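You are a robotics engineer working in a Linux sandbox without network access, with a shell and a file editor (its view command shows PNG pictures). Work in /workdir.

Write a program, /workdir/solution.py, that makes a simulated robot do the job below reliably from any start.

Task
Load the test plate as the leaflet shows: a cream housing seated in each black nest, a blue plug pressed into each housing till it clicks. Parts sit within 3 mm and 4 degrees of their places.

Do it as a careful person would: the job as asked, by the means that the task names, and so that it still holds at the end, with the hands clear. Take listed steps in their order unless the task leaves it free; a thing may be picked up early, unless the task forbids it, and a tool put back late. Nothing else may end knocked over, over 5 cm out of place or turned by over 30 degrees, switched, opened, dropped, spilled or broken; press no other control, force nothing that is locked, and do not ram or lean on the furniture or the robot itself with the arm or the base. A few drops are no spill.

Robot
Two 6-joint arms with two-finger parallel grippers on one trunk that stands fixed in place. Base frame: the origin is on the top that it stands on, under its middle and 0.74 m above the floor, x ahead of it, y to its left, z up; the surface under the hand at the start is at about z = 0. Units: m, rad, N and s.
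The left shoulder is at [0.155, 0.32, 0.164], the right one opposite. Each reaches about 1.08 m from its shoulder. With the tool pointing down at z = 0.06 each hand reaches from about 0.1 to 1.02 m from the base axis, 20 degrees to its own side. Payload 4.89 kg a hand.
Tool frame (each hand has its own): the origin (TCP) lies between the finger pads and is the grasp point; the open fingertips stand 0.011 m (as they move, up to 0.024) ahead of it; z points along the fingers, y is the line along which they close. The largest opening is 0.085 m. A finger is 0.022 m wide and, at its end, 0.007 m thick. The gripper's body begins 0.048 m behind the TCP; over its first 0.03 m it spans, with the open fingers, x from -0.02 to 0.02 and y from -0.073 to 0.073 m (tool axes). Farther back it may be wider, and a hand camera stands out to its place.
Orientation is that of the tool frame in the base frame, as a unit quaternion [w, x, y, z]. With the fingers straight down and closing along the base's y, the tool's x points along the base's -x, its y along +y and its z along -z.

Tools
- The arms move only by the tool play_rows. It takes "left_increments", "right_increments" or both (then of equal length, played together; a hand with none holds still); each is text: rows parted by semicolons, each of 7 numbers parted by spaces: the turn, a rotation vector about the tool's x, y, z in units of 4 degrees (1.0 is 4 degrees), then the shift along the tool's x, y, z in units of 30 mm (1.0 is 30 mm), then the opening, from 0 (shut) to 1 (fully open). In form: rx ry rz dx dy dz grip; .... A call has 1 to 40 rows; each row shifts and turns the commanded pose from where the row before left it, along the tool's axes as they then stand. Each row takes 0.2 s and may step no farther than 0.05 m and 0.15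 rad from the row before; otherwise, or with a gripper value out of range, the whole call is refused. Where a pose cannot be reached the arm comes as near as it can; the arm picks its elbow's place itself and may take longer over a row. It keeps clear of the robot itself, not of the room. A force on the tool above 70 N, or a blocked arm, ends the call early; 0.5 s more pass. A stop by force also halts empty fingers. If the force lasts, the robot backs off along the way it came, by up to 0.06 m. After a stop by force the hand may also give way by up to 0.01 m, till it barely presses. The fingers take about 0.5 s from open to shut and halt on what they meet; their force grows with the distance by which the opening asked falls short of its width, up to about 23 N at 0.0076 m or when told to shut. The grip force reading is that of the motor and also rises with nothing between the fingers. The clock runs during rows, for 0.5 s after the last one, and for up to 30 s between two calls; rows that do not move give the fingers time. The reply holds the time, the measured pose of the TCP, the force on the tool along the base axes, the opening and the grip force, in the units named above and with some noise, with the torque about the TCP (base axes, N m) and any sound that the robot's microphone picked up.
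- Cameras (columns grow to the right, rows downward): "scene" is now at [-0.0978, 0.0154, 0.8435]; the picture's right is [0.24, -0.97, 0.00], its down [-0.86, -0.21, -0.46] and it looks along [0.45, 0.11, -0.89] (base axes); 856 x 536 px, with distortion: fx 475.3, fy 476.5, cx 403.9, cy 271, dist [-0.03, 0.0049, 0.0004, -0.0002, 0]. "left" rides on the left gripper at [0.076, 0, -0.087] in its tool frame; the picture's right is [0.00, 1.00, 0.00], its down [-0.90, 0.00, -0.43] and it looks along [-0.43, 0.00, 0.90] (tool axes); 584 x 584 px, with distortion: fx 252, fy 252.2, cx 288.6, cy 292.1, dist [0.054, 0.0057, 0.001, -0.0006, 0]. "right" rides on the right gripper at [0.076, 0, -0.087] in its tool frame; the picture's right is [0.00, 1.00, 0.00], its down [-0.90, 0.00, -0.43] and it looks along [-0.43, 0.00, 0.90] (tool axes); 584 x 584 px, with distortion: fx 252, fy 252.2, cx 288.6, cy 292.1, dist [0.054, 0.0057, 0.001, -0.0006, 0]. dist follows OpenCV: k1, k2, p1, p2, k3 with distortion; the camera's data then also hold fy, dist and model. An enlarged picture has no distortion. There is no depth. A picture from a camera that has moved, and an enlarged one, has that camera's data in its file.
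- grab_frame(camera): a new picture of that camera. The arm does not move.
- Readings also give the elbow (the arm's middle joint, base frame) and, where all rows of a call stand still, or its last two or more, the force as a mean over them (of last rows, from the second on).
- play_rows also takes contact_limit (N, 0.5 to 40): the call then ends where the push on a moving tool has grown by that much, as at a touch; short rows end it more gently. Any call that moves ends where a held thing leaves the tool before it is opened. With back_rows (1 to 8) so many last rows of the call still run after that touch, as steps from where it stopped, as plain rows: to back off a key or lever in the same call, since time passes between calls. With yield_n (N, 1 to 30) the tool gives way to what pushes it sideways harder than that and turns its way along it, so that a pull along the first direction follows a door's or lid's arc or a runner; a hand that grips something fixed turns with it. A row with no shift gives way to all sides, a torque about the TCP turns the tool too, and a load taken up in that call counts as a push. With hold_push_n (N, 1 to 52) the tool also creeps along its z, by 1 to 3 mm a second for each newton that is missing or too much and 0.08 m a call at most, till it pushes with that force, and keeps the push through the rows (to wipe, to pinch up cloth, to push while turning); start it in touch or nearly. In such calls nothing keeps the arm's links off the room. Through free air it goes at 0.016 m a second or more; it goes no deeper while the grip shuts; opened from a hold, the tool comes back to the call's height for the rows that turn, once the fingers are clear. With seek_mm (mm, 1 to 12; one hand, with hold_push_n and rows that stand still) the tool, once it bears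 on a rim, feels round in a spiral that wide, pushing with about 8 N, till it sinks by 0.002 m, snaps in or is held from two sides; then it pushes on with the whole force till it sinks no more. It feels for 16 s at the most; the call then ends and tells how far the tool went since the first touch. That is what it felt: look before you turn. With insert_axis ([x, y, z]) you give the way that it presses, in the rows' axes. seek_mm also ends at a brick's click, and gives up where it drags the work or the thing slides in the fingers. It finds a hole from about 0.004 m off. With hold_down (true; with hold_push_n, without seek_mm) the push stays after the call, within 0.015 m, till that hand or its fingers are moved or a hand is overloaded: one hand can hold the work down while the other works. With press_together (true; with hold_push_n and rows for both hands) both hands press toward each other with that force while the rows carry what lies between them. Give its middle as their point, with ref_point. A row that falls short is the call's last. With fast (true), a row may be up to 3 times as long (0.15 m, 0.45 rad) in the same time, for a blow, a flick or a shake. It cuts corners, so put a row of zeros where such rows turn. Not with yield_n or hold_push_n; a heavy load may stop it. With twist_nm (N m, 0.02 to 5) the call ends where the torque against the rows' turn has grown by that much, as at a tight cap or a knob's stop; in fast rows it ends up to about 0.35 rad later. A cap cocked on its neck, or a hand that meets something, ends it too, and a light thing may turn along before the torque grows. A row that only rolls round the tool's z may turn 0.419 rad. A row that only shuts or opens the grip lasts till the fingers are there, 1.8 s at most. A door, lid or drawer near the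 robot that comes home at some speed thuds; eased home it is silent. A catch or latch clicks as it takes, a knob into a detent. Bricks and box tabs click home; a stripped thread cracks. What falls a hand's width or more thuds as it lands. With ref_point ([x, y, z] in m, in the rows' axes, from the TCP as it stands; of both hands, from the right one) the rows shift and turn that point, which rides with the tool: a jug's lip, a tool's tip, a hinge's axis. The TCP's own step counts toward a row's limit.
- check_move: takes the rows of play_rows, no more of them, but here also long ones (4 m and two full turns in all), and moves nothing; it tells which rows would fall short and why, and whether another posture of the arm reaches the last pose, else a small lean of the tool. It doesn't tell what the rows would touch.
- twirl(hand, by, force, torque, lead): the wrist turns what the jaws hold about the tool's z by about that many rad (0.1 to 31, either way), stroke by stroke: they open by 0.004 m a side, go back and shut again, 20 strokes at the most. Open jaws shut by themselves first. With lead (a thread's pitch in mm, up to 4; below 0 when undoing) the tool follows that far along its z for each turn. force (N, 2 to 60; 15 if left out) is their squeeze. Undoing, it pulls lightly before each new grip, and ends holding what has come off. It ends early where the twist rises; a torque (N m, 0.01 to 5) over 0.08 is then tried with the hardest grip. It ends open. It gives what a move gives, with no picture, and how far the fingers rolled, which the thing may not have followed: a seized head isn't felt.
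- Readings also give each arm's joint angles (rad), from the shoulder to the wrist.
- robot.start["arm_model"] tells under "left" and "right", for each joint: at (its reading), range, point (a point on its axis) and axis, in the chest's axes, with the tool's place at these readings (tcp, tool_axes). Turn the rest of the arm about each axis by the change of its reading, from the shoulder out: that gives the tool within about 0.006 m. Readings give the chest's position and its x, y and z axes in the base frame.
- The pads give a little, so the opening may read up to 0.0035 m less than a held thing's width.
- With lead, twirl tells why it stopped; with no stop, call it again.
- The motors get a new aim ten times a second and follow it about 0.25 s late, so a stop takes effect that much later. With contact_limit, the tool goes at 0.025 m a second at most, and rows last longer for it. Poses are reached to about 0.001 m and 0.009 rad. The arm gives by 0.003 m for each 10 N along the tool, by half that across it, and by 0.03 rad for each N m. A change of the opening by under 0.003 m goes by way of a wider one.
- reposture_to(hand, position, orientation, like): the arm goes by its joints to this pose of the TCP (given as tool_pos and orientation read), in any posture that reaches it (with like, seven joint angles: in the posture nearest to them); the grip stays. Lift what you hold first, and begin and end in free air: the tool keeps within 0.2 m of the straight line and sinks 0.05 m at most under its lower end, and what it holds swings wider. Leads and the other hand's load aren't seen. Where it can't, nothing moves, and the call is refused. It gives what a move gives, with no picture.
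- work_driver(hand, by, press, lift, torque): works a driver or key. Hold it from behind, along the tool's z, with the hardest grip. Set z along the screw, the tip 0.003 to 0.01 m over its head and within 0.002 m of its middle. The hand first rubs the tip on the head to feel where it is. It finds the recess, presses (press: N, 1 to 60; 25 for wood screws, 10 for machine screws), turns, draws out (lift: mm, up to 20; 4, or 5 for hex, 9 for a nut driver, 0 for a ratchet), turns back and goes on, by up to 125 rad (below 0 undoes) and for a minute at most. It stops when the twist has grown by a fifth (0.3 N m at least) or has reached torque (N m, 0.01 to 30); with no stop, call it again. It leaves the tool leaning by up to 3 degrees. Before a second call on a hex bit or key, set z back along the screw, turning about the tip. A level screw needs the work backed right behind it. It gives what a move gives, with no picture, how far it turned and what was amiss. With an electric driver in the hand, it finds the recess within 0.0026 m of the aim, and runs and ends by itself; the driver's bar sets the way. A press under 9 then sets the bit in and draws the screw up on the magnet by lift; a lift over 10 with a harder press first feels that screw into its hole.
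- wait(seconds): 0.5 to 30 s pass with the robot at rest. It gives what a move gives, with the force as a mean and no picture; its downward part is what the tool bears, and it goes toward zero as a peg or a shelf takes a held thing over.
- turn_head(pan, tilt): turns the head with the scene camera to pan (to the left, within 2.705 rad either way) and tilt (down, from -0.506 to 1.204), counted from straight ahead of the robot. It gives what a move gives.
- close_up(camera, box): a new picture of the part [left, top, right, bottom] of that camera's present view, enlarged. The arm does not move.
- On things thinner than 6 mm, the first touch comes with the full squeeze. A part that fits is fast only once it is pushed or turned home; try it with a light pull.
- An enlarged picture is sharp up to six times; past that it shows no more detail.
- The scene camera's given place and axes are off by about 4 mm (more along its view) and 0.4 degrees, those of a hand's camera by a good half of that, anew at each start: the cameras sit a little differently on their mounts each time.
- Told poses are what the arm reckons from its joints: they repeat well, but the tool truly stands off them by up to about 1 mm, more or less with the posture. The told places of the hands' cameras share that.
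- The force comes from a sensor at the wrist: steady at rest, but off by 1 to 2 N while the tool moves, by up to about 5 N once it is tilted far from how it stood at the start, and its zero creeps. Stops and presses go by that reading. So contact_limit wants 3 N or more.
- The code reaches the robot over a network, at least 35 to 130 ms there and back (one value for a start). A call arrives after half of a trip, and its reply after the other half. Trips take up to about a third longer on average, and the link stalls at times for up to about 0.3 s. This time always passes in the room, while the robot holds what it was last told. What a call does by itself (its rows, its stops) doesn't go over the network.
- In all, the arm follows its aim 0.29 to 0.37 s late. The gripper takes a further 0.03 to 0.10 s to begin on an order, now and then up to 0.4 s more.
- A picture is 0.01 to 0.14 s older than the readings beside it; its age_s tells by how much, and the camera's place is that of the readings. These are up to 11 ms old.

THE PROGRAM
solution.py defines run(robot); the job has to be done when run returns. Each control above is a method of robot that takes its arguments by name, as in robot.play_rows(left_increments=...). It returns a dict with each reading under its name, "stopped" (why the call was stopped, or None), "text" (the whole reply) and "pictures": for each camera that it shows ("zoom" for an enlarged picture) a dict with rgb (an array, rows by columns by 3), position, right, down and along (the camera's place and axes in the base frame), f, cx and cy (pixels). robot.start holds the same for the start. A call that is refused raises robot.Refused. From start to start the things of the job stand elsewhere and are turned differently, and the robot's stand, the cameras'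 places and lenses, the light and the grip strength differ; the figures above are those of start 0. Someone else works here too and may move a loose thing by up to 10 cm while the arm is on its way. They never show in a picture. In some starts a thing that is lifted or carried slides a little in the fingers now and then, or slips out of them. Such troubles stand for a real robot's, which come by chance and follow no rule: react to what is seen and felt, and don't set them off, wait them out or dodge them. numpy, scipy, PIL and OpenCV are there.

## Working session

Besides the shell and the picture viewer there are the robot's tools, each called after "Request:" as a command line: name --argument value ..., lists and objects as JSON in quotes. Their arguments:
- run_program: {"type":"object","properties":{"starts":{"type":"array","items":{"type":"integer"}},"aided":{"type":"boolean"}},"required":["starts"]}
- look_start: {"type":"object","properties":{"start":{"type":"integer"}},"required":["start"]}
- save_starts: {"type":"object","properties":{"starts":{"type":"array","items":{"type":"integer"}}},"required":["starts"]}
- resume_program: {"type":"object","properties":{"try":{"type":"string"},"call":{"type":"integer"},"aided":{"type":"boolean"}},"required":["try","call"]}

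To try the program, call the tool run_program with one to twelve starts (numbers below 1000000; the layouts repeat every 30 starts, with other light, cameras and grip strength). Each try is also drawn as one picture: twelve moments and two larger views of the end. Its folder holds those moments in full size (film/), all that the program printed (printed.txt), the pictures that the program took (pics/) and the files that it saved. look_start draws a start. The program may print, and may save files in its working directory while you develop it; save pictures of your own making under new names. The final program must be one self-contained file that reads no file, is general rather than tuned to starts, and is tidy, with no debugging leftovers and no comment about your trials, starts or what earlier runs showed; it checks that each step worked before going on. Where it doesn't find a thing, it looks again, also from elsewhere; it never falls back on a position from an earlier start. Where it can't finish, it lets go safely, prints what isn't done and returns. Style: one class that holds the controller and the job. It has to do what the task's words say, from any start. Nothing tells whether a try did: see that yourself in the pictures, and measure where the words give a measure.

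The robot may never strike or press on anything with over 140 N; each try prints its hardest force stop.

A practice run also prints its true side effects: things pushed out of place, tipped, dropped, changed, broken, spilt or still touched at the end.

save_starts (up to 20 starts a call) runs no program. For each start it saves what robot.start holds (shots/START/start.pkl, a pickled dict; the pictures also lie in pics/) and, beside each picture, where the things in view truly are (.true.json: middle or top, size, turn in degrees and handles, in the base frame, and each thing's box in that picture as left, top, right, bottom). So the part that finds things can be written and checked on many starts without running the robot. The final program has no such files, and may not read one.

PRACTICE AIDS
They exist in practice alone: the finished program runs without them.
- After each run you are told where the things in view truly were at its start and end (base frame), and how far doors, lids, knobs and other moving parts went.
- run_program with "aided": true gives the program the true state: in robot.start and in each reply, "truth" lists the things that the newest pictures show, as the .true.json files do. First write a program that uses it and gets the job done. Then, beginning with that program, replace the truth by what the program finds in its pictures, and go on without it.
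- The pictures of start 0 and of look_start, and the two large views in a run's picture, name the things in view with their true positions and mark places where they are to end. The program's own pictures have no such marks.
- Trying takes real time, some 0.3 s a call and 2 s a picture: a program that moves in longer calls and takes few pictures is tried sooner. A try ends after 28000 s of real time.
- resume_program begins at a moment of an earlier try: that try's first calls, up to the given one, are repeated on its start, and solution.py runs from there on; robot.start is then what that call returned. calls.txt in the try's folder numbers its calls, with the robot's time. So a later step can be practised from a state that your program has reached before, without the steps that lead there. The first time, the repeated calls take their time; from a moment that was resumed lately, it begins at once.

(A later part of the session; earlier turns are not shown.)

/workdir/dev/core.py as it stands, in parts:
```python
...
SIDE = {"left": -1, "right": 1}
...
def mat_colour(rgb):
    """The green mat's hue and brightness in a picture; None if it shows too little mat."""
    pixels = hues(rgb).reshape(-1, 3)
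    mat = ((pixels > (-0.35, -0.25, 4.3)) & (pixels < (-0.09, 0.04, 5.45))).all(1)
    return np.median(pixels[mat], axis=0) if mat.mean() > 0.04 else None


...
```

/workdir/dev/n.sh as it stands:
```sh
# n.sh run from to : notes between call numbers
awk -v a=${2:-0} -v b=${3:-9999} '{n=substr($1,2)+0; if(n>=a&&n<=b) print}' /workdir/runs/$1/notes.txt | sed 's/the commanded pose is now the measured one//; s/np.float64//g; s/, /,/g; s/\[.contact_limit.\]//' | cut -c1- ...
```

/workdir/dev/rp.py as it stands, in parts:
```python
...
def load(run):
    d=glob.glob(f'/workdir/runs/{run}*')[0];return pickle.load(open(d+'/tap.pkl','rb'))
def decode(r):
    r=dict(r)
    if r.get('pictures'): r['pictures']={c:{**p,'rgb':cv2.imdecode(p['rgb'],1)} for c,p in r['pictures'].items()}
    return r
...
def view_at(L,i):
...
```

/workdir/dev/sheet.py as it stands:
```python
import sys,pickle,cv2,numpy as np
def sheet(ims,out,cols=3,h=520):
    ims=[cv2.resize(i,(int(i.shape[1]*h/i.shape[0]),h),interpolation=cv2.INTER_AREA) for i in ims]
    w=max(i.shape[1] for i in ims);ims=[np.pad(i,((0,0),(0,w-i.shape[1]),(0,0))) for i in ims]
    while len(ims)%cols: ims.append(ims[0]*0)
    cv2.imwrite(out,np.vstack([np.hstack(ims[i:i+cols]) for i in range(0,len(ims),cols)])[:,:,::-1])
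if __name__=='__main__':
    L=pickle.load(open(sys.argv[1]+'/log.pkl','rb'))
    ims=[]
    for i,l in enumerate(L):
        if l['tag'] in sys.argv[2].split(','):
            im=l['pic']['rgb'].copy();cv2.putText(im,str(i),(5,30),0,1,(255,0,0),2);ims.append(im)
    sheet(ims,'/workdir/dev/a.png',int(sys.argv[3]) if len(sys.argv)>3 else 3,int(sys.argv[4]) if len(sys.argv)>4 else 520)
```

Request:
run_program --starts '[73,83,81,53,78,79,85,86,87,90,91,92]' --aided true

```text
start 73: the program ran to its end; ended at 482 s after 199 calls; force stops 0; side effects: none; picture: runs/032_start73/film.png
truly, at the start (base frame, m): valve housing middle [0.128, 0.275, 0.051], turned 18.0 degrees; valve housing middle [0.389, 0.366, 0.06], turned -103.0 degrees; valve housing middle [0.482, 0.341, 0.06], turned -102.0 degrees; test plug middle [0.163, -0.122, 0.013], turned -19.0 degrees; test plug middle [0.489, -0.088, 0.013], turned -98.0 degrees; test plug middle [0.148, -0.195, 0.013], turned -109.0 degrees; leaflet middle [0.623, 0.113, 0.133], turned -90.0 degrees; retaining cap middle [0.388, -0.323, 0.012], turned 90.0 degrees; diaphragm middle [0.388, -0.39, 0.012], turned 90.0 degrees; leaflet middle [0.612, -0.635, 0.133], turned -90.0 degrees; plunger middle [0.388, -0.47, 0.018], turned 90.0 degrees; retaining cap middle [0.318, -0.323, 0.012], turned 90.0 degrees; pocket tray middle [0.383, 0.36, 0.011], turned -103.0 degrees; plug tray middle [0.328, -0.185, 0.006], turned -90.0 degrees; diaphragm tray middle [0.318, -0.355, 0.005], turned -90.0 degrees; diaphragm middle [0.318, -0.39, 0.012], turned 90.0 degrees
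truly, at the end (base frame, m): valve housing middle [0.334, 0.176, 0.083], turned 180.0 degrees; valve housing middle [0.335, -0.044, 0.083], turned -180.0 degrees; valve housing middle [0.334, 0.066, 0.083], turned 180.0 degrees; test plug middle [0.339, 0.176, 0.116], turned 94.0 degrees; test plug middle [0.34, -0.044, 0.116], turned -121.0 degrees; test plug middle [0.339, 0.066, 0.116], turned -64.0 degrees
setback: the housing has slipped out
setback: the plug isn't held as it should be

start 83: the program ran to its end; ended at 325 s after 135 calls; force stops 0; side effects: none; picture: runs/032_start83/film.png
truly, at the start (base frame, m): valve housing middle [0.13, 0.186, 0.052], turned 93.0 degrees; valve housing middle [0.29, 0.425, 0.06], turned -94.0 degrees; valve housing middle [0.387, 0.418, 0.06], turned -94.0 degrees; test plug middle [0.074, -0.05, 0.013], turned 37.0 degrees; test plug middle [0.482, -0.174, 0.013], turned 154.0 degrees; test plug middle [0.446, 0.042, 0.013], turned -53.0 degrees; leaflet middle [0.612, -0.585, 0.133], turned -90.0 degrees; retaining cap middle [0.388, -0.273, 0.012], turned 90.0 degrees; diaphragm middle [0.388, -0.34, 0.012], turned 90.0 degrees; plunger middle [0.388, -0.42, 0.018], turned 90.0 degrees; leaflet middle [0.623, 0.086, 0.133], turned -93.0 degrees; pocket tray middle [0.29, 0.423, 0.011], turned -94.0 degrees; retaining cap middle [0.318, -0.273, 0.012], turned 90.0 degrees; diaphragm middle [0.318, -0.34, 0.012], turned 90.0 degrees; diaphragm tray middle [0.318, -0.305, 0.005], turned -90.0 degrees; plunger middle [0.318, -0.42, 0.018], turned 90.0 degrees
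truly, at the end (base frame, m): valve housing middle [0.336, 0.224, 0.083], turned -180.0 degrees; valve housing middle [0.334, 0.113, 0.083], turned 180.0 degrees; valve housing middle [0.336, 0.003, 0.083], turned -180.0 degrees; test plug middle [0.341, 0.003, 0.116], turned 59.0 degrees; test plug middle [0.339, 0.113, 0.116], turned 175.0 degrees; test plug middle [0.341, 0.224, 0.116], turned -53.0 degrees

start 81: the program ran to its end; ended at 398 s after 167 calls; force stops 0; side effects: none; picture: runs/032_start81/film.png
truly, at the start (base frame, m): valve housing middle [0.477, 0.207, 0.052], turned 76.0 degrees; valve housing middle [0.332, 0.401, 0.06], turned -88.0 degrees; valve housing middle [0.429, 0.404, 0.06], turned -88.0 degrees; test plug middle [0.102, 0.015, 0.013], turned 156.0 degrees; test plug middle [0.231, -0.188, 0.017], turned 101.0 degrees; test plug middle [0.481, -0.015, 0.013], turned -42.0 degrees; leaflet middle [0.633, 0.143, 0.133], turned -90.0 degrees; retaining cap middle [0.388, -0.273, 0.012], turned 90.0 degrees; plug tray middle [0.296, -0.16, 0.006], turned -87.0 degrees; pocket tray middle [0.332, 0.399, 0.011], turned -88.0 degrees
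truly, at the end (base frame, m): valve housing middle [0.334, 0.226, 0.083], turned -179.0 degrees; valve housing middle [0.336, 0.115, 0.083], turned -180.0 degrees; valve housing middle [0.333, 0.005, 0.083], turned -179.0 degrees; test plug middle [0.341, 0.115, 0.116], turned 133.0 degrees; test plug middle [0.339, 0.226, 0.116], turned 147.0 degrees; test plug middle [0.338, 0.006, 0.116], turned -41.0 degrees
setback: the housing has slipped out
setback: the plug isn't held as it should be

start 53: the program ran to its end; ended at 319 s after 135 calls; force stops 0; side effects: none; picture: runs/032_start53/film.png
truly, at the start (base frame, m): valve housing middle [0.13, 0.186, 0.052], turned 93.0 degrees; valve housing middle [0.29, 0.425, 0.06], turned -94.0 degrees; valve housing middle [0.387, 0.418, 0.06], turned -94.0 degrees; test plug middle [0.074, -0.05, 0.013], turned 37.0 degrees; test plug middle [0.482, -0.174, 0.013], turned 154.0 degrees; test plug middle [0.446, 0.042, 0.013], turned -53.0 degrees; leaflet middle [0.612, -0.585, 0.133], turned -90.0 degrees; retaining cap middle [0.388, -0.273, 0.012], turned 90.0 degrees; pocket tray middle [0.29, 0.423, 0.011], turned -94.0 degrees; diaphragm middle [0.388, -0.34, 0.012], turned 90.0 degrees; plunger middle [0.388, -0.42, 0.018], turned 90.0 degrees; leaflet middle [0.623, 0.086, 0.133], turned -93.0 degrees; retaining cap middle [0.318, -0.273, 0.012], turned 90.0 degrees; diaphragm middle [0.318, -0.34, 0.012], turned 90.0 degrees; diaphragm tray middle [0.318, -0.305, 0.005], turned -90.0 degrees; plunger middle [0.318, -0.42, 0.018], turned 90.0 degrees
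truly, at the end (base frame, m): valve housing middle [0.336, 0.226, 0.083], turned 180.0 degrees; valve housing middle [0.334, 0.115, 0.083], turned 180.0 degrees; valve housing middle [0.335, 0.005, 0.083], turned -179.0 degrees; test plug middle [0.34, 0.005, 0.116], turned 59.0 degrees; test plug middle [0.339, 0.115, 0.116], turned 176.0 degrees; test plug middle [0.341, 0.226, 0.116], turned -52.0 degrees

start 78: the program ran to its end; ended at 1524 s after 331 calls; force stops 0; side effects: none; picture: runs/032_start78/film.png
truly, at the start (base frame, m): valve housing middle [0.153, 0.168, 0.052], turned -113.0 degrees; valve housing middle [0.356, 0.415, 0.06], turned -91.0 degrees; valve housing middle [0.453, 0.412, 0.06], turned -91.0 degrees; test plug middle [0.108, 0.002, 0.013], turned -40.0 degrees; test plug middle [0.195, -0.051, 0.013], turned 9.0 degrees; test plug middle [0.147, -0.126, 0.013], turned -7.0 degrees; leaflet middle [0.607, 0.042, 0.133], turned -83.0 degrees; pocket tray middle [0.356, 0.413, 0.011], turned -91.0 degrees; plug tray middle [0.328, -0.135, 0.006], turned -90.0 degrees
truly, at the end (base frame, m): valve housing middle [0.334, 0.227, 0.083], turned -179.0 degrees; valve housing middle [0.335, 0.117, 0.083], turned -180.0 degrees; valve housing middle [0.334, 0.005, 0.083], turned 180.0 degrees; test plug middle [0.109, 0.001, 0.013], turned -39.0 degrees; test plug middle [0.339, 0.227, 0.116], turned 33.0 degrees; test plug middle [0.147, -0.126, 0.013], turned -7.0 degrees; pocket tray middle [0.356, 0.413, 0.011], turned -91.0 degrees
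setback: the housing isn't where it was
setback: the housing has left its place
setback: the housing has slipped out
setback: the housing can't be taken as planned
setback: the housing isn't where it was
setback: the housing isn't where it was
setback: the housing isn't where it was
setback: the housing isn't where it was
setback: the housing isn't where it was
ments": text}, **guards)
                   ~~~~~~~~~~~~~~~~~~~~^^^^^^^^^^^^^^^^^^^^^^^^^^^^^^^^^^^^^^^^^^
  File "solution.py", line 1826, in call
    if time.process_time() > 1500: raise TimeoutError('dev cap')
                                   ^^^^^^^^^^^^^^^^^^^^^^^^^^^^^
TimeoutError: dev cap

start 79: the program ran to its end; ended at 328 s after 143 calls; force stops 0; side effects: none; picture: runs/032_start79/film.png
truly, at the start (base frame, m): valve housing middle [0.208, 0.702, 0.06], turned -91.0 degrees; valve housing middle [0.305, 0.7, 0.06], turned -91.0 degrees; valve housing middle [0.402, 0.698, 0.06], turned -91.0 degrees; test plug middle [0.33, 0.227, 0.015], turned -120.0 degrees; test plug middle [0.208, 0.27, 0.013], turned 77.0 degrees; test plug middle [0.492, 0.231, 0.013], turned -101.0 degrees; leaflet middle [0.593, 0.525, 0.133], turned -93.0 degrees; retaining cap middle [0.388, 0.027, 0.012], turned 90.0 degrees; diaphragm middle [0.388, -0.04, 0.012], turned 90.0 degrees; plunger middle [0.388, -0.12, 0.018], turned 90.0 degrees; leaflet middle [0.612, -0.285, 0.133], turned -90.0 degrees; retaining cap middle [0.318, 0.027, 0.012], turned 90.0 degrees; diaphragm middle [0.318, -0.04, 0.012], turned 90.0 degrees; diaphragm tray middle [0.318, -0.005, 0.005], turned -90.0 degrees; plunger middle [0.318, -0.12, 0.018], turned 90.0 degrees; plunger holder middle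 [0.318, -0.12, 0.007], turned -90.0 degrees
truly, at the end (base frame, m): valve housing middle [0.334, 0.526, 0.083], turned 180.0 degrees; valve housing middle [0.334, 0.415, 0.083], turned -180.0 degrees; valve housing middle [0.335, 0.304, 0.083], turned -180.0 degrees; test plug middle [0.339, 0.526, 0.116], turned -28.0 degrees; test plug middle [0.34, 0.304, 0.116], turned 99.0 degrees; test plug middle [0.339, 0.415, 0.116], turned -34.0 degrees

start 85: the program ran to its end; ended at 339 s after 151 calls; force stops 0; side effects: none; picture: runs/032_start85/film.png
truly, at the start (base frame, m): valve housing middle [0.113, 0.654, 0.057], turned -136.0 degrees; valve housing middle [0.305, 0.717, 0.06], turned -97.0 degrees; valve housing middle [0.401, 0.706, 0.06], turned -97.0 degrees; test plug middle [0.162, 0.338, 0.013], turned 11.0 degrees; test plug middle [0.448, 0.4, 0.013], turned 169.0 degrees; test plug middle [0.196, 0.26, 0.013], turned -36.0 degrees; retaining cap middle [0.388, 0.027, 0.012], turned 90.0 degrees; retaining cap middle [0.318, 0.027, 0.012], turned 90.0 degrees; diaphragm middle [0.388, -0.04, 0.012], turned 90.0 degrees; diaphragm middle [0.318, -0.04, 0.012], turned 90.0 degrees; diaphragm tray middle [0.318, -0.005, 0.005], turned -90.0 degrees; plunger middle [0.388, -0.12, 0.018], turned 90.0 degrees; retaining cap middle [0.248, 0.027, 0.012], turned 90.0 degrees; plunger middle [0.318, -0.12, 0.018], turned 90.0 degrees; diaphragm middle [0.248, -0.04, 0.012], turned 90.0 degrees; plunger holder middle [0.318, -0.12, 0.007], turned -90.0 degrees
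truly, at the end (base frame, m): valve housing middle [0.335, 0.526, 0.083], turned -180.0 degrees; valve housing middle [0.335, 0.416, 0.083], turned -180.0 degrees; valve housing middle [0.334, 0.305, 0.083], turned 180.0 degrees; test plug middle [0.34, 0.416, 0.116], turned -123.0 degrees; test plug middle [0.34, 0.526, 0.116], turned 169.0 degrees; test plug middle [0.339, 0.305, 0.116], turned -35.0 degrees
setback: the hand doesn't get down to the plug

start 86: the program ran to its end; ended at 316 s after 139 calls; force stops 0; side effects: none; picture: runs/032_start86/film.png
truly, at the start (base frame, m): valve housing middle [0.256, 0.42, 0.06], turned -90.0 degrees; valve housing middle [0.353, 0.42, 0.06], turned -90.0 degrees; valve housing middle [0.2, 0.24, 0.052], turned -94.0 degrees; test plug middle [0.441, 0.048, 0.015], turned 176.0 degrees; test plug middle [0.507, -0.147, 0.013], turned -49.0 degrees; test plug middle [0.14, 0.07, 0.013], turned 106.0 degrees; leaflet middle [0.632, 0.15, 0.133], turned -90.0 degrees; pocket tray middle [0.353, 0.418, 0.011], turned -90.0 degrees; plug tray middle [0.328, -0.135, 0.006], turned -90.0 degrees
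truly, at the end (base frame, m): valve housing middle [0.333, 0.114, 0.083], turned 180.0 degrees; valve housing middle [0.334, 0.004, 0.083], turned -180.0 degrees; valve housing middle [0.333, 0.224, 0.083], turned -180.0 degrees; test plug middle [0.338, 0.225, 0.116], turned 175.0 degrees; test plug middle [0.339, 0.004, 0.116], turned -26.0 degrees; test plug middle [0.338, 0.114, 0.116], turned 128.0 degrees

start 87: the program ran to its end; ended at 305 s after 139 calls; force stops 0; side effects: none; picture: runs/032_start87/film.png
truly, at the start (base frame, m): valve housing middle [0.192, 0.217, 0.052], turned 99.0 degrees; valve housing middle [0.365, 0.414, 0.06], turned -85.0 degrees; valve housing middle [0.461, 0.423, 0.06], turned -85.0 degrees; test plug middle [0.345, -0.169, 0.017], turned 136.0 degrees; test plug middle [0.324, -0.099, 0.015], turned 39.0 degrees; test plug middle [0.098, -0.088, 0.013], turned 25.0 degrees; leaflet middle [0.615, 0.065, 0.133], turned -85.0 degrees; plug tray middle [0.371, -0.148, 0.006], turned -84.0 degrees; pocket tray middle [0.365, 0.413, 0.011], turned -85.0 degrees; retaining cap middle [0.388, -0.273, 0.012], turned 90.0 degrees; retaining cap middle [0.318, -0.273, 0.012], turned 90.0 degrees
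truly, at the end (base frame, m): valve housing middle [0.332, 0.224, 0.083], turned 179.0 degrees; valve housing middle [0.333, 0.116, 0.083], turned -180.0 degrees; valve housing middle [0.334, 0.005, 0.083], turned 180.0 degrees; test plug middle [0.338, 0.116, 0.116], turned 159.0 degrees; test plug middle [0.337, 0.224, 0.116], turned -52.0 degrees; test plug middle [0.339, 0.005, 0.116], turned 24.0 degrees

start 90: the program ran to its end; ended at 329 s after 146 calls; force stops 0; side effects: none; picture: runs/032_start90/film.png
truly, at the start (base frame, m): valve housing middle [0.104, 0.216, 0.052], turned 8.0 degrees; valve housing middle [0.307, 0.367, 0.06], turned -91.0 degrees; valve housing middle [0.483, 0.418, 0.057], turned 0.0 degrees; test plug middle [0.361, -0.152, 0.017], turned -5.0 degrees; test plug middle [0.103, 0.02, 0.013], turned 11.0 degrees; test plug middle [0.158, -0.005, 0.013], turned 151.0 degrees; leaflet middle [0.527, 0.042, 0.133], turned -90.0 degrees; plug tray middle [0.293, -0.171, 0.006], turned -80.0 degrees; pocket tray middle [0.307, 0.365, 0.011], turned -91.0 degrees
truly, at the end (base frame, m): valve housing middle [0.286, 0.177, 0.083], turned 180.0 degrees; valve housing middle [0.285, -0.045, 0.083], turned 180.0 degrees; valve housing middle [0.285, 0.065, 0.083], turned -180.0 degrees; test plug middle [0.29, -0.045, 0.116], turned 39.0 degrees; test plug middle [0.291, 0.177, 0.116], turned 10.0 degrees; test plug middle [0.29, 0.065, 0.116], turned 150.0 degrees

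start 91: the program ran to its end; ended at 311 s after 138 calls; force stops 0; side effects: none; picture: runs/032_start91/film.png
truly, at the start (base frame, m): valve housing middle [0.218, 0.42, 0.06], turned -93.0 degrees; valve housing middle [0.179, 0.219, 0.052], turned -123.0 degrees; valve housing middle [0.412, 0.411, 0.06], turned -93.0 degrees; test plug middle [0.138, -0.071, 0.013], turned 14.0 degrees; test plug middle [0.544, -0.173, 0.013], turned 92.0 degrees; test plug middle [0.187, -0.18, 0.013], turned -99.0 degrees; pocket tray middle [0.315, 0.414, 0.011], turned -93.0 degrees; leaflet middle [0.631, 0.159, 0.133], turned -89.0 degrees; plug tray middle [0.328, -0.135, 0.006], turned -90.0 degrees
truly, at the end (base frame, m): valve housing middle [0.334, 0.115, 0.083], turned -180.0 degrees; valve housing middle [0.333, 0.225, 0.083], turned -180.0 degrees; valve housing middle [0.333, 0.004, 0.083], turned -180.0 degrees; test plug middle [0.338, 0.225, 0.116], turned 81.0 degrees; test plug middle [0.339, 0.115, 0.116], turned 114.0 degrees; test plug middle [0.338, 0.004, 0.116], turned -76.0 degrees

start 92: the program ran to its end; ended at 393 s after 162 calls; force stops 0; side effects: none; picture: runs/032_start92/film.png
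truly, at the start (base frame, m): valve housing middle [0.13, 0.67, 0.057], turned -129.0 degrees; valve housing middle [0.284, 0.797, 0.06], turned -90.0 degrees; valve housing middle [0.381, 0.798, 0.06], turned -90.0 degrees; test plug middle [0.218, 0.363, 0.013], turned 145.0 degrees; test plug middle [0.53, 0.29, 0.013], turned -88.0 degrees; test plug middle [0.456, 0.344, 0.013], turned 148.0 degrees; plunger middle [0.388, -0.02, 0.018], turned 90.0 degrees; diaphragm middle [0.388, 0.06, 0.012], turned 90.0 degrees; plunger middle [0.318, -0.02, 0.018], turned 90.0 degrees; retaining cap middle [0.388, 0.127, 0.012], turned 90.0 degrees; diaphragm middle [0.318, 0.06, 0.012], turned 90.0 degrees; retaining cap middle [0.318, 0.127, 0.012], turned 90.0 degrees; plunger holder middle [0.318, -0.02, 0.007], turned -90.0 degrees; diaphragm tray middle [0.318, 0.095, 0.005], turned -90.0 degrees; plunger middle [0.248, -0.02, 0.018], turned 90.0 degrees; diaphragm middle [0.248, 0.06, 0.012], turned 90.0 degrees
truly, at the end (base frame, m): valve housing middle [0.335, 0.625, 0.083], turned -180.0 degrees; valve housing middle [0.335, 0.405, 0.083], turned -180.0 degrees; valve housing middle [0.335, 0.515, 0.083], turned 180.0 degrees; test plug middle [0.34, 0.405, 0.116], turned 79.0 degrees; test plug middle [0.34, 0.625, 0.116], turned 2.0 degrees; test plug middle [0.34, 0.515, 0.116], turned 146.0 degrees
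setback: the housing can't be taken as planned
setback: the housing has slipped out
```

```bash
cd /workdir; sh dev/n.sh 032_start78 0 999 200 | head -90
```

```text
[18 t43] plate [357.1,116.4,0.0] 0.1 False leaflet [511.8,34.6,0.6]
[18 t43] mounts {'left': ([2.7,3.1,-4.5],0.79),'right': ([3.2,1.7,-2.8],0.83)}
[18 t43] identify [0.39,0.39,0.23,0.46,0.43,0.45]
[18 t43] found housing[149.7,166.6,43.8] y-112.4 t2.2 | err[-3.3,-1.4,-8.2] y-113.0 t0
[18 t43] found housing[454.5,411.7,54.7] y-91.4 t1.1 | err[1.5,-0.3,-5.3] y-91.0 t0
[18 t43] found housing[356.2,413.5,58.1] y-91.4 t3.7 | err[0.2,-1.5,-1.9] y-91.0 t0
[18 t43] found plug[144.4,-131.5,3.5] y-0.0 t3.4 | err[-2.6,-5.5,-9.5] y-7.0 t0
[18 t43] found plug[104.3,-0.3,2.4] y-0.2 t3.2 | err[-3.7,-2.3,-10.6] y-40.0 t0
[18 t43] found plug[192.1,-53.2,4.1] y0.7 t2.8 | err[-2.9,-2.2,-8.9] y9.0 t0
[21 t59] plate [353.1,116.2,-0.0] 0.1 True leaflet [511.5,34.1,0.7]
[21 t59] mounts {'left': ([2.7,3.1,-4.5],0.79),'right': ([3.2,1.7,-2.8],0.83)}
[21 t59] MOVE right housing [151.3,165.4] > 0 [333.5,226.2] cost 0.33 lean 2 g4 13.7s
[26 t82] again housing[152.0,167.3,52.9] y-112.9 t0.6 | err[-1.0,-0.7,0.9] y-113.0 t0 ([0.58],[])
[29 t91]   grip 0.0487
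[33 t97] held housing[319.0,226.1,136.6] y-179.8 t0.4 | err[-0.0,0.1,-0.4] y-180.0 t1 0.74 moved [-0.8,-0.4,1.7] [ 0.1 -0.5  0.1]
[33 t97] plate [353.9,116.3] 0.1 [0.73]
[36 t105]   stop left [0.2,0.7,4.3] [-0.2,-0.2,-0.3] [] 
[40 t110] plate [353.6,116.3] 0.14 [0.65]
[40 t110] place housing[333.2,227.4,83.2] y-179.5 t0.0 | err[-0.8,0.4,0.2] y-180.0 t0 [0.55] 0.96
[40 t110] MOVE left housing [353.1,412.2] > 1 [334.1,116.2] cost 0.39 lean 4 g4 7.5s
[45 t129] again housing[356.2,413.5,58.1] y-91.4 t3.7 | err[0.2,-1.5,-1.9] y-91.0 t0 ([0.15],[0.18,0.18,0.18])
[45 t129] RECOVER RuntimeError: the housing isn't where it was
[53 t149] identify [0.24,0.24]
[53 t149] found housing[358.4,414.9,60.7] y-90.8 t4.0 | err[2.4,-0.1,0.7] y-91.0 t0
[56 t167] plate [355.5,114.4] 0.08 [0.66]
[56 t167] place housing[335.8,226.1,83.2] y-179.8 t0.0 | err[1.8,-0.9,0.2] y-180.0 t0 [0.37] 0.79
[56 t167] MOVE right housing [362.1,415.0] > 1 [336.0,114.4] cost 0.34 lean 4 g4 7.8s
[60 t188] again housing[355.2,413.3,61.1] y-91.7 t2.1 | err[-0.8,-1.7,1.1] y-91.0 t0 ([0.47],[])
[63 t197]   grip 0.0493
[67 t207] held housing[323.8,114.8,124.7] y-179.6 t2.7 | err[-0.2,-0.2,-0.3] y-180.0 t3 0.75 moved [0.9,-0.0,14.8] [ 0.   2.8 -0.1]
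[67 t207] plate [353.9,116.3] 0.11 [0.81]
[70 t215]   stop left [-0.4,0.0,4.1] [-0.1,-0.3,0.1] [] 
[74 t220] plate [353.5,116.1] 0.1 [0.68]
[74 t220] place housing[332.8,116.5,83.2] y-179.7 t0.0 | err[-1.2,0.5,0.2] y-180.0 t0 [0.6] 0.99
[74 t220] MOVE left housing [455.4,412.3] > 2 [334.2,6.1] cost 0.26 lean 1 g4 3.0s
[79 t234] again housing[452.3,410.8,60.5] y-91.4 t1.3 | err[-0.7,-1.2,0.5] y-91.0 t0 ([0.18],[0.2,0.19,0.19])
[82 t251]   grip 0.0487
[86 t261] held housing[319.5,7.4,131.9] y-180.0 t0.6 | err[-0.5,0.4,-2.1] y180.0 t1 0.69 moved [-0.9,-0.1,5.8] [ 0.1  0.6 -0.1]
[86 t261] plate [353.5,114.9] 0.13 [0.83]
[89 t270]   stop left [-0.5,-0.2,2.8] [-0.3,-0.3,1.3] [] 
[93 t274] plate [353.1,115.1] 0.15 [0.64]
[93 t274] place housing[332.5,5.1,83.2] y-179.9 t0.0 | err[-1.5,0.1,0.2] y180.0 t0 [0.5] 0.89
[93 t274] MOVE left plug [191.6,-52.9] > 0 [340.7,226.1] cost 0.39 lean 3 g815 6.9s
[98 t287] again plug[194.1,-50.6,14.0] y0.6 t0.0 | err[-0.9,0.4,1.0] y9.0 t0 ([0.52],[]) ([0.65],[0.64,0.37,0.34])
[101 t295]   grip 0.0177
[105 t304] plate [354.3,115.6] 0.24 [0.58]
[105 t304] place housing[333.9,226.5,83.2] y-179.8 t0.0 | err[-0.1,-0.5,0.2] y-180.0 t0 [0.37] 0.8
[106 t304] held plug[339.6,227.1,168.3] y-179.8 t1.3 | err[0.6,0.1,-1.7] y31.0 t0 0.91 moved [-0.1,0.0,3.1] [-0.   1.1  0. ]
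[109 t311]   stop left [0.2,-0.0,7.6] [0.5,-0.5,0.9] ['heard: snap'] 
[113 t316] plate [354.2,115.6] 0.27 [0.57]
[113 t316] place plug[337.4,227.1,116.5] y-179.8 t0.0 | err[-1.6,0.1,0.5] y33.0 t0 [0.58] 0.87
[113 t316] MOVE left plug [104.0,-0.9] > 1 [337.7,116.6] cost 1.15 lean 23 g381 3.6s
[117 t328] again plug[109.7,0.8,14.8] y-0.3 t5.3 | err[1.7,-1.2,1.8] y-40.0 t0 ([0.49],[]) ([0.71],[])
[120 t336]   grip 0.018
[124 t344] plate [355.5,115.2] 0.2 [0.67]
[124 t344] place housing[334.5,115.7,83.2] y180.0 t0.0 | err[0.5,-0.3,0.2] y-180.0 t0 [0.28] 0.87
[124 t344] RECOVER RuntimeError: the housing has left its place
[128 t353]   stop left [1.0,-0.6,3.1] [0.3,-0.8,1.6] [] 
[134 t362] again housing[336.1,116.4,89.2] y-179.9 t2.2 | err[2.1,0.4,6.2] y-180.0 t0 ([0.2],[0.2,0.2,0.2])
[134 t362] MOVE left housing [334.1,116.8] > 1 [336.0,115.1] cost 0.11 lean 2 g0 1.9s
[138 t375] again housing[332.8,116.4,80.7] y180.0 t1.9 | err[-1.2,0.4,-2.3] y-180.0 t0 ([0.25],[0.25,0.25,0.18])
[141 t391]   grip 0.0493
[143 t395] PLAY the housing has slipped out [316.2,113.4,145.2] [-0.4,-3.1,10.4]
[143 t395] RECOVER RuntimeError: the housing has slipped out
[152 t407] identify [0.13,0.13,0.13,0.14,0.02]
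[157 t448] identify [0.24,0.24]
[157 t448] found housing[320.7,113.6,81.4] y-179.0 t10.9 | err[-2.3,-0.4,-0.6] y-179.0 t11
[161 t486] again housing[317.7,115.2,76.4] y-0.6 t164.3 | err[-5.3,1.2,-5.6] y-179.0 t11 ([0.18],[0.23,0.19,0.19])
[161 t486] MOVE right housing [329.9,122.3] > None [92.2,120.0] cost 2.30 lean 32 g82 9.0s
[166 t523] again housing[320.9,114.8,81.5] y-179.0 t11.4 | err[-2.1,0.8,-0.5] y-179.0 t11 ([0.21],[0.41,0.32,0.27])
[166 t523] RECOVER RuntimeError: the housing can't be taken as planned
[168 t531] MOVE right housing [310.6,114.5] > 1 [336.0,115.1] cost 0.25 lean 11 g4 80.9s
[172 t566] again housing[321.5,114.6,81.3] y-179.0 t11.3 | err[-1.5,0.6,-0.7] y-179.0 t11 ([0.32],[0.35,0.35,0.34])
[175 t581]   grip 0.0487
[179 t586] held housing[322.5,115.0,137.0] y-179.9 t0.3 | err[-0.5,0.0,-1.0] y-180.0 t0 0.75 moved [-1.3,-0.4,0.5] [ 0.2  0.  -0. ]
[179 t586] plate [353.9,116.0] 0.11 [0.84]
[182 t594]   stop left [0.6,0.4,3.9] [-0.6,0.2,0.5] [] 
[186 t599] plate [353.5,115.7] 0.1 [0.66]
[186 t599] place housing[333.6,116.9,83.2] y-179.8 t0.0 | err[-1.4,-0.1,0.2] y-180.0 t0 [0.57] 0.89
[190 t608] plate [354.3,115.0] 0.29 [0.53]
[190 t608] place housing[332.8,225.4,83.2] y179.9 t0.0 | err[-1.2,-1.6,0.2] y-179.0 t0 [0.2] 0.75
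[192 t610] again housing[332.8,225.4,83.2] y179.9 t0.0 | err[-1.2,-1.6,0.2] y-179.0 t0 ([0.05],[0.16,0.16,0.15])
[198 t641] identify [0.16,0.15,0.17,0.15,0.05]
[201 t675] identify [0.15,0.15,0.15,0.13,0.04]
[204 t708] identify [0.1,0.11,0.04]
[207 t731] identify [0.15,0.12,0.15,0.16,0.06]
[212 t770] identify [0.28,0.28,0.28]
[216 t804] identify [0.21,0.21,0.08]
[219 t831] identify [0.15,0.21]
[219 t831] found housing[222.3,249.4,164.8] y-84.2 t90.9 | err[-111.7,22.4,81.8] y-179.0 t0
```

View /workdir/runs/032_start78/film.png

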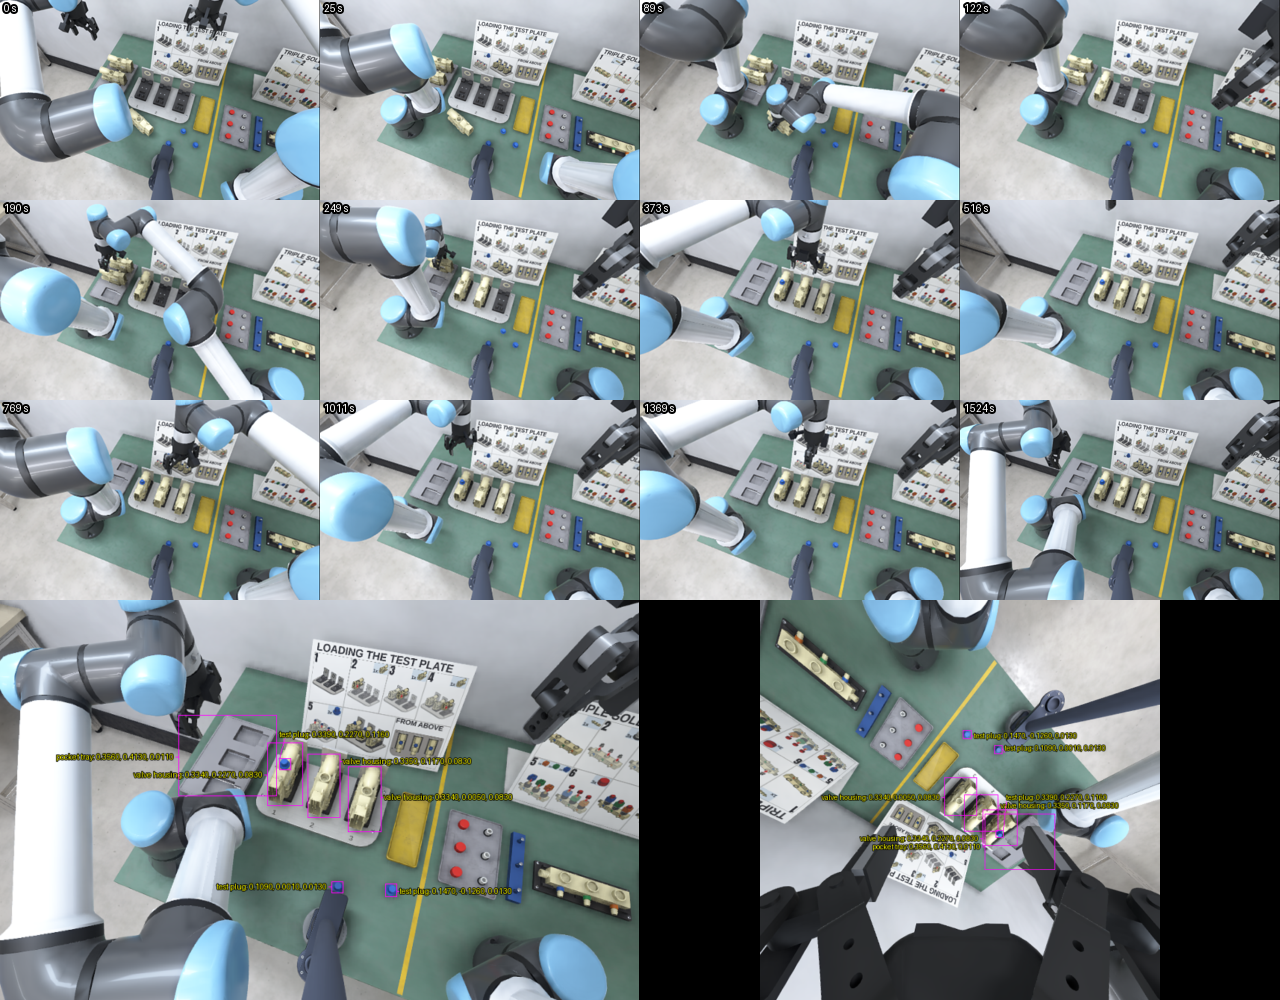

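```bash
cd /workdir/dev; cat > u4.py <<'E'
from rp import *
L=load('032_start78')
ims=[]
for i in (45,124,60):
    v=view_at(L,i); print(i,v.cam,mat_colour(v.rgb))
    ims+=[v.rgb,np.dstack([v.colours['cream']*255]*3).astype(np.uint8)]
im=np.vstack([np.hstack(ims[0::2]),np.hstack(ims[1::2])])
cv2.imwrite('a.png',im[...,::-1])
E
python u4.py
```

```text
45 left [-0.21215343 -0.08619833  5.214261  ]
124 left [-0.2007606  -0.07887101  5.1776557 ]
60 right [-0.16917992 -0.1152029   5.046051  ]
```

View /workdir/dev/a.png

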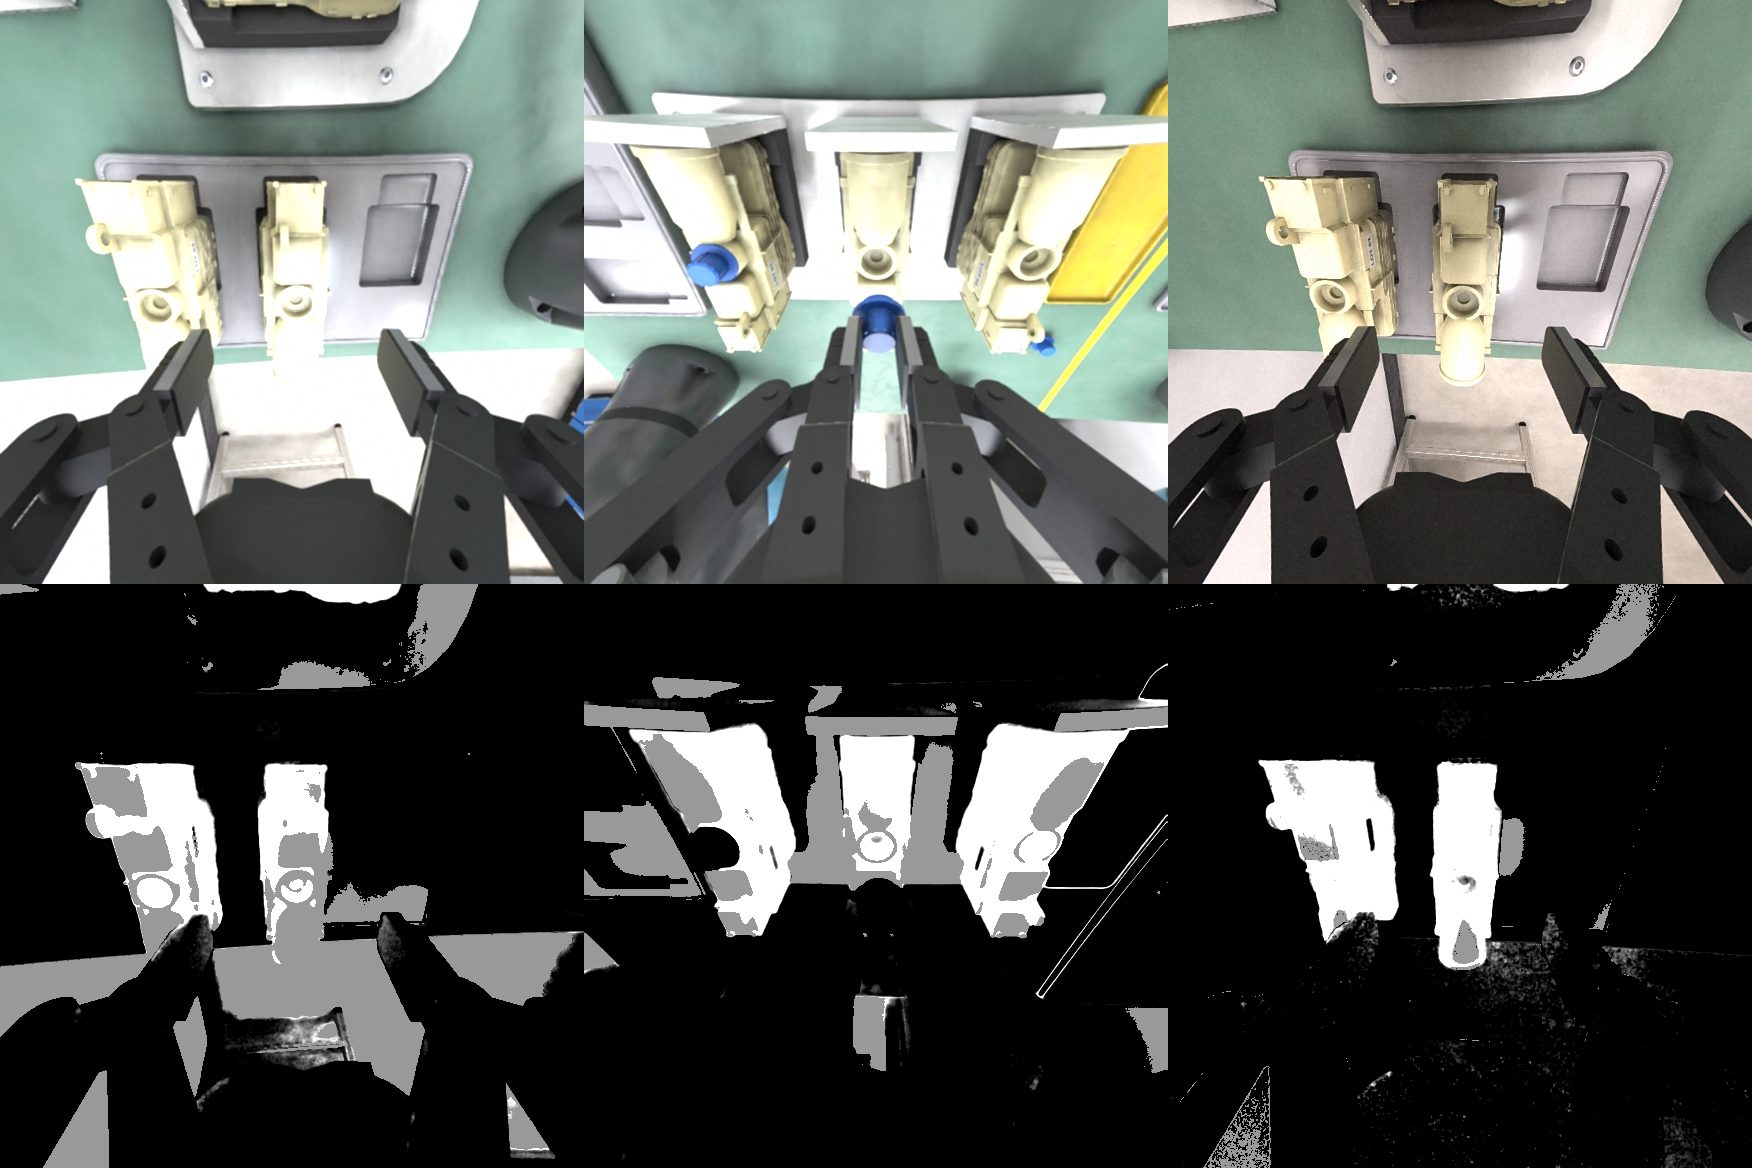

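```bash
cd /workdir/dev; cat > u5.py <<'E'
from rp import *
import os
rows=[]
for d in sorted(glob.glob('/workdir/runs/0[23]*')):
    if not os.path.exists(d+'/tap.pkl') or int(os.path.basename(d)[:3])<27: continue
    L=pickle.load(open(d+'/tap.pkl','rb'))
    out={}
    for n,a,r in L:
        if n=='grab_frame' and a['camera'] in SIDE:
            rgb=decode(r)['pictures'][a['camera']]['rgb'];m=mat_colour(rgb)
            if m is not None: out.setdefault(a['camera'],[]).append([*m,(rgb.min(2)>240).mean()])
    print(os.path.basename(d),{c:np.round(np.median(v,0),2).tolist() for c,v in sorted(out.items())})
E
python u5.py; python - <<'E'
import sys; sys.path.insert(0,'/workdir/dev')
from rp import *
L=load('032_start78'); v=view_at(L,45)
for p in ((295,255),(300,262),(295,340),(290,350),(125,200),(150,265),(160,335),(335,260),(380,318),(290,420),(250,400),(300,215),(300,195),(440,60)): print(p,v.rgb[p[1]-1:p[1]+2,p[0]-1:p[0]+2].reshape(-1,3).mean(0).round())
v=view_at(L,124)
for p in ((290,230),(293,200),(240,220),(350,220),(300,290),(110,190),(490,200),(150,300),(290,130),(50,250)): print(p,v.rgb[p[1]-1:p[1]+2,p[0]-1:p[0]+2].reshape(-1,3).mean(0).round())
E
```

```text
027_start50 {'left': [-0.27, -0.04, 5.2, 0.08], 'right': [-0.22, -0.06, 4.86, 0.0]}
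028_start41 {'left': [-0.21, -0.07, 4.96, 0.02], 'right': [-0.19, -0.09, 5.0, 0.02]}
028_start42 {'left': [-0.15, -0.13, 5.01, 0.01], 'right': [-0.12, -0.16, 4.83, 0.0]}
028_start45 {'left': [-0.15, -0.12, 4.93, 0.0], 'right': [-0.25, -0.07, 4.96, 0.02]}
028_start47 {'left': [-0.2, -0.06, 4.92, 0.0], 'right': [-0.17, -0.1, 4.86, 0.0]}
028_start52 {'left': [-0.19, -0.06, 4.83, 0.0], 'right': [-0.19, -0.05, 4.89, 0.03]}
028_start59 {'left': [-0.17, -0.07, 4.97, 0.01], 'right': [-0.19, -0.08, 5.0, 0.02]}
029_start48 {'left': [-0.16, -0.11, 4.9, 0.0], 'right': [-0.18, -0.13, 4.96, 0.04]}
029_start49 {'left': [-0.14, -0.17, 5.04, 0.0], 'right': [-0.18, -0.13, 4.89, 0.0]}
029_start55 {'left': [-0.14, -0.14, 4.96, 0.0], 'right': [-0.12, -0.17, 4.92, 0.0]}
029_start56 {'left': [-0.19, -0.12, 5.0, 0.05], 'right': [-0.2, -0.13, 4.63, 0.0]}
029_start57 {'left': [-0.14, -0.15, 4.98, 0.01], 'right': [-0.15, -0.13, 5.03, 0.05]}
029_start71 {'left': [-0.17, -0.12, 5.02, 0.03], 'right': [-0.15, -0.14, 4.96, 0.0]}
029_start75 {'left': [-0.23, -0.04, 4.85, 0.0], 'right': [-0.23, -0.07, 4.92, 0.04]}
029_start82 {'left': [-0.19, -0.08, 4.93, 0.02], 'right': [-0.21, -0.06, 4.95, 0.02]}
030_start49 {'left': [-0.15, -0.18, 4.92, 0.02], 'right': [-0.18, -0.13, 4.94, 0.0]}
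030_start56 {'left': [-0.18, -0.12, 4.93, 0.03], 'right': [-0.18, -0.12, 4.9, 0.0]}
030_start60 {'left': [-0.14, -0.1, 5.1, 0.05], 'right': [-0.16, -0.1, 4.97, 0.01]}
030_start61 {'left': [-0.16, -0.1, 4.91, 0.0], 'right': [-0.15, -0.08, 4.98, 0.02]}
030_start62 {'left': [-0.2, -0.08, 5.03, 0.04], 'right': [-0.24, -0.09, 4.94, 0.02]}
030_start63 {'left': [-0.24, -0.01, 4.98, 0.02], 'right': [-0.21, -0.03, 4.93, 0.03]}
030_start64 {'left': [-0.17, -0.05, 4.89, 0.0], 'right': [-0.23, -0.03, 5.05, 0.06]}
030_start65 {'left': [-0.13, -0.18, 4.88, 0.02], 'right': [-0.16, -0.18, 4.96, 0.01]}
030_start66 {'left': [-0.19, -0.11, 4.86, 0.04], 'right': [-0.22, -0.09, 4.85, 0.0]}
030_start67 {'left': [-0.21, -0.1, 4.96, 0.0], 'right': [-0.2, -0.08, 4.95, 0.01]}
030_start68 {'left': [-0.24, -0.03, 5.01, 0.04], 'right': [-0.25, 0.0, 5.06, 0.04]}
030_start69 {'left': [-0.15, -0.12, 4.95, 0.01], 'right': [-0.21, -0.07, 5.04, 0.03]}
031_start66 {'left': [-0.19, -0.11, 4.92, 0.03], 'right': [-0.22, -0.09, 4.87, 0.0]}
031_start70 {'left': [-0.17, -0.12, 5.06, 0.03], 'right': [-0.15, -0.14, 5.12, 0.07]}
031_start72 {'left': [-0.19, -0.11, 4.86, 0.0], 'right': [-0.17, -0.15, 4.92, 0.0]}
031_start73 {'left': [-0.16, -0.12, 4.69, 0.0], 'right': [-0.12, -0.17, 4.7, 0.0]}
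031_start74 {'left': [-0.22, -0.06, 4.92, 0.01], 'right': [-0.15, -0.13, 4.82, 0.0]}
031_start76 {'left': [-0.17, -0.12, 4.84, 0.0], 'right': [-0.12, -0.14, 4.8, 0.0]}
031_start77 {'left': [-0.15, -0.12, 5.03, 0.03], 'right': [-0.19, -0.11, 5.05, 0.02]}
031_start80 {'left': [-0.18, -0.11, 5.04, 0.03], 'right': [-0.17, -0.1, 4.96, 0.01]}
031_start81 {'left': [-0.21, -0.07, 5.02, 0.07], 'right': [-0.23, -0.07, 4.85, 0.03]}
031_start83 {'left': [-0.18, -0.06, 5.0, 0.05], 'right': [-0.2, -0.07, 4.73, 0.0]}
031_start88 {'left': [-0.16, -0.15, 4.78, 0.0], 'right': [-0.18, -0.12, 4.94, 0.01]}
031_start89 {'left': [-0.23, -0.05, 5.0, 0.06], 'right': [-0.22, -0.09, 4.85, 0.0]}
032_start53 {'left': [-0.15, -0.17, 4.92, 0.0], 'right': [-0.12, -0.21, 4.94, 0.0]}
032_start73 {'left': [-0.16, -0.12, 4.71, 0.0], 'right': [-0.13, -0.16, 4.94, 0.0]}
032_start78 {'left': [-0.21, -0.08, 5.26, 0.21], 'right': [-0.16, -0.1, 5.04, 0.03]}
032_start79 {'left': [-0.2, -0.11, 4.92, 0.05], 'right': [-0.19, -0.11, 5.01, 0.0]}
032_start81 {'left': [-0.21, -0.07, 5.05, 0.03], 'right': [-0.23, -0.07, 4.91, 0.03]}
032_start83 {'left': [-0.18, -0.06, 5.01, 0.03], 'right': [-0.2, -0.06, 4.86, 0.0]}
032_start85 {'left': [-0.19, -0.04, 4.93, 0.0], 'right': [-0.21, -0.03, 4.94, 0.02]}
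032_start86 {'left': [-0.14, -0.16, 4.82, 0.0], 'right': [-0.17, -0.15, 4.93, 0.02]}
032_start87 {'left': [-0.23, -0.05, 5.02, 0.02], 'right': [-0.22, -0.04, 4.95, 0.03]}
032_start90 {'left': [-0.19, -0.12, 4.88, 0.01], 'right': [-0.2, -0.1, 5.01, 0.03]}
032_start91 {'left': [-0.16, -0.11, 4.91, 0.0], 'right': [-0.16, -0.11, 4.87, 0.03]}
032_start92 {'left': [-0.16, -0.14, 4.92, 0.0], 'right': [-0.14, -0.18, 4.77, 0.0]}
(295, 255) [255. 255. 255.]
(300, 262) [255. 254. 255.]
(295, 340) [255. 254. 254.]
(290, 350) [254. 254. 254.]
(125, 200) [255. 255. 255.]
(150, 265) [255. 255. 254.]
(160, 335) [254. 255. 255.]
(335, 260) [233. 238. 247.]
(380, 318) [245. 247. 255.]
(290, 420) [254. 254. 255.]
(250, 400) [255. 254. 255.]
(300, 215) [255. 255. 224.]
(300, 195) [255. 255. 234.]
(440, 60) [246. 247. 248.]
(290, 230) [255. 254. 241.]
(293, 200) [254. 251. 208.]
(240, 220) [255. 254. 255.]
(350, 220) [255. 255. 254.]
(300, 290) [255. 255. 255.]
(110, 190) [255. 255. 255.]
(490, 200) [254. 254. 254.]
(150, 300) [255. 254. 255.]
(290, 130) [189. 196. 193.]
(50, 250) [255. 255. 255.]
```

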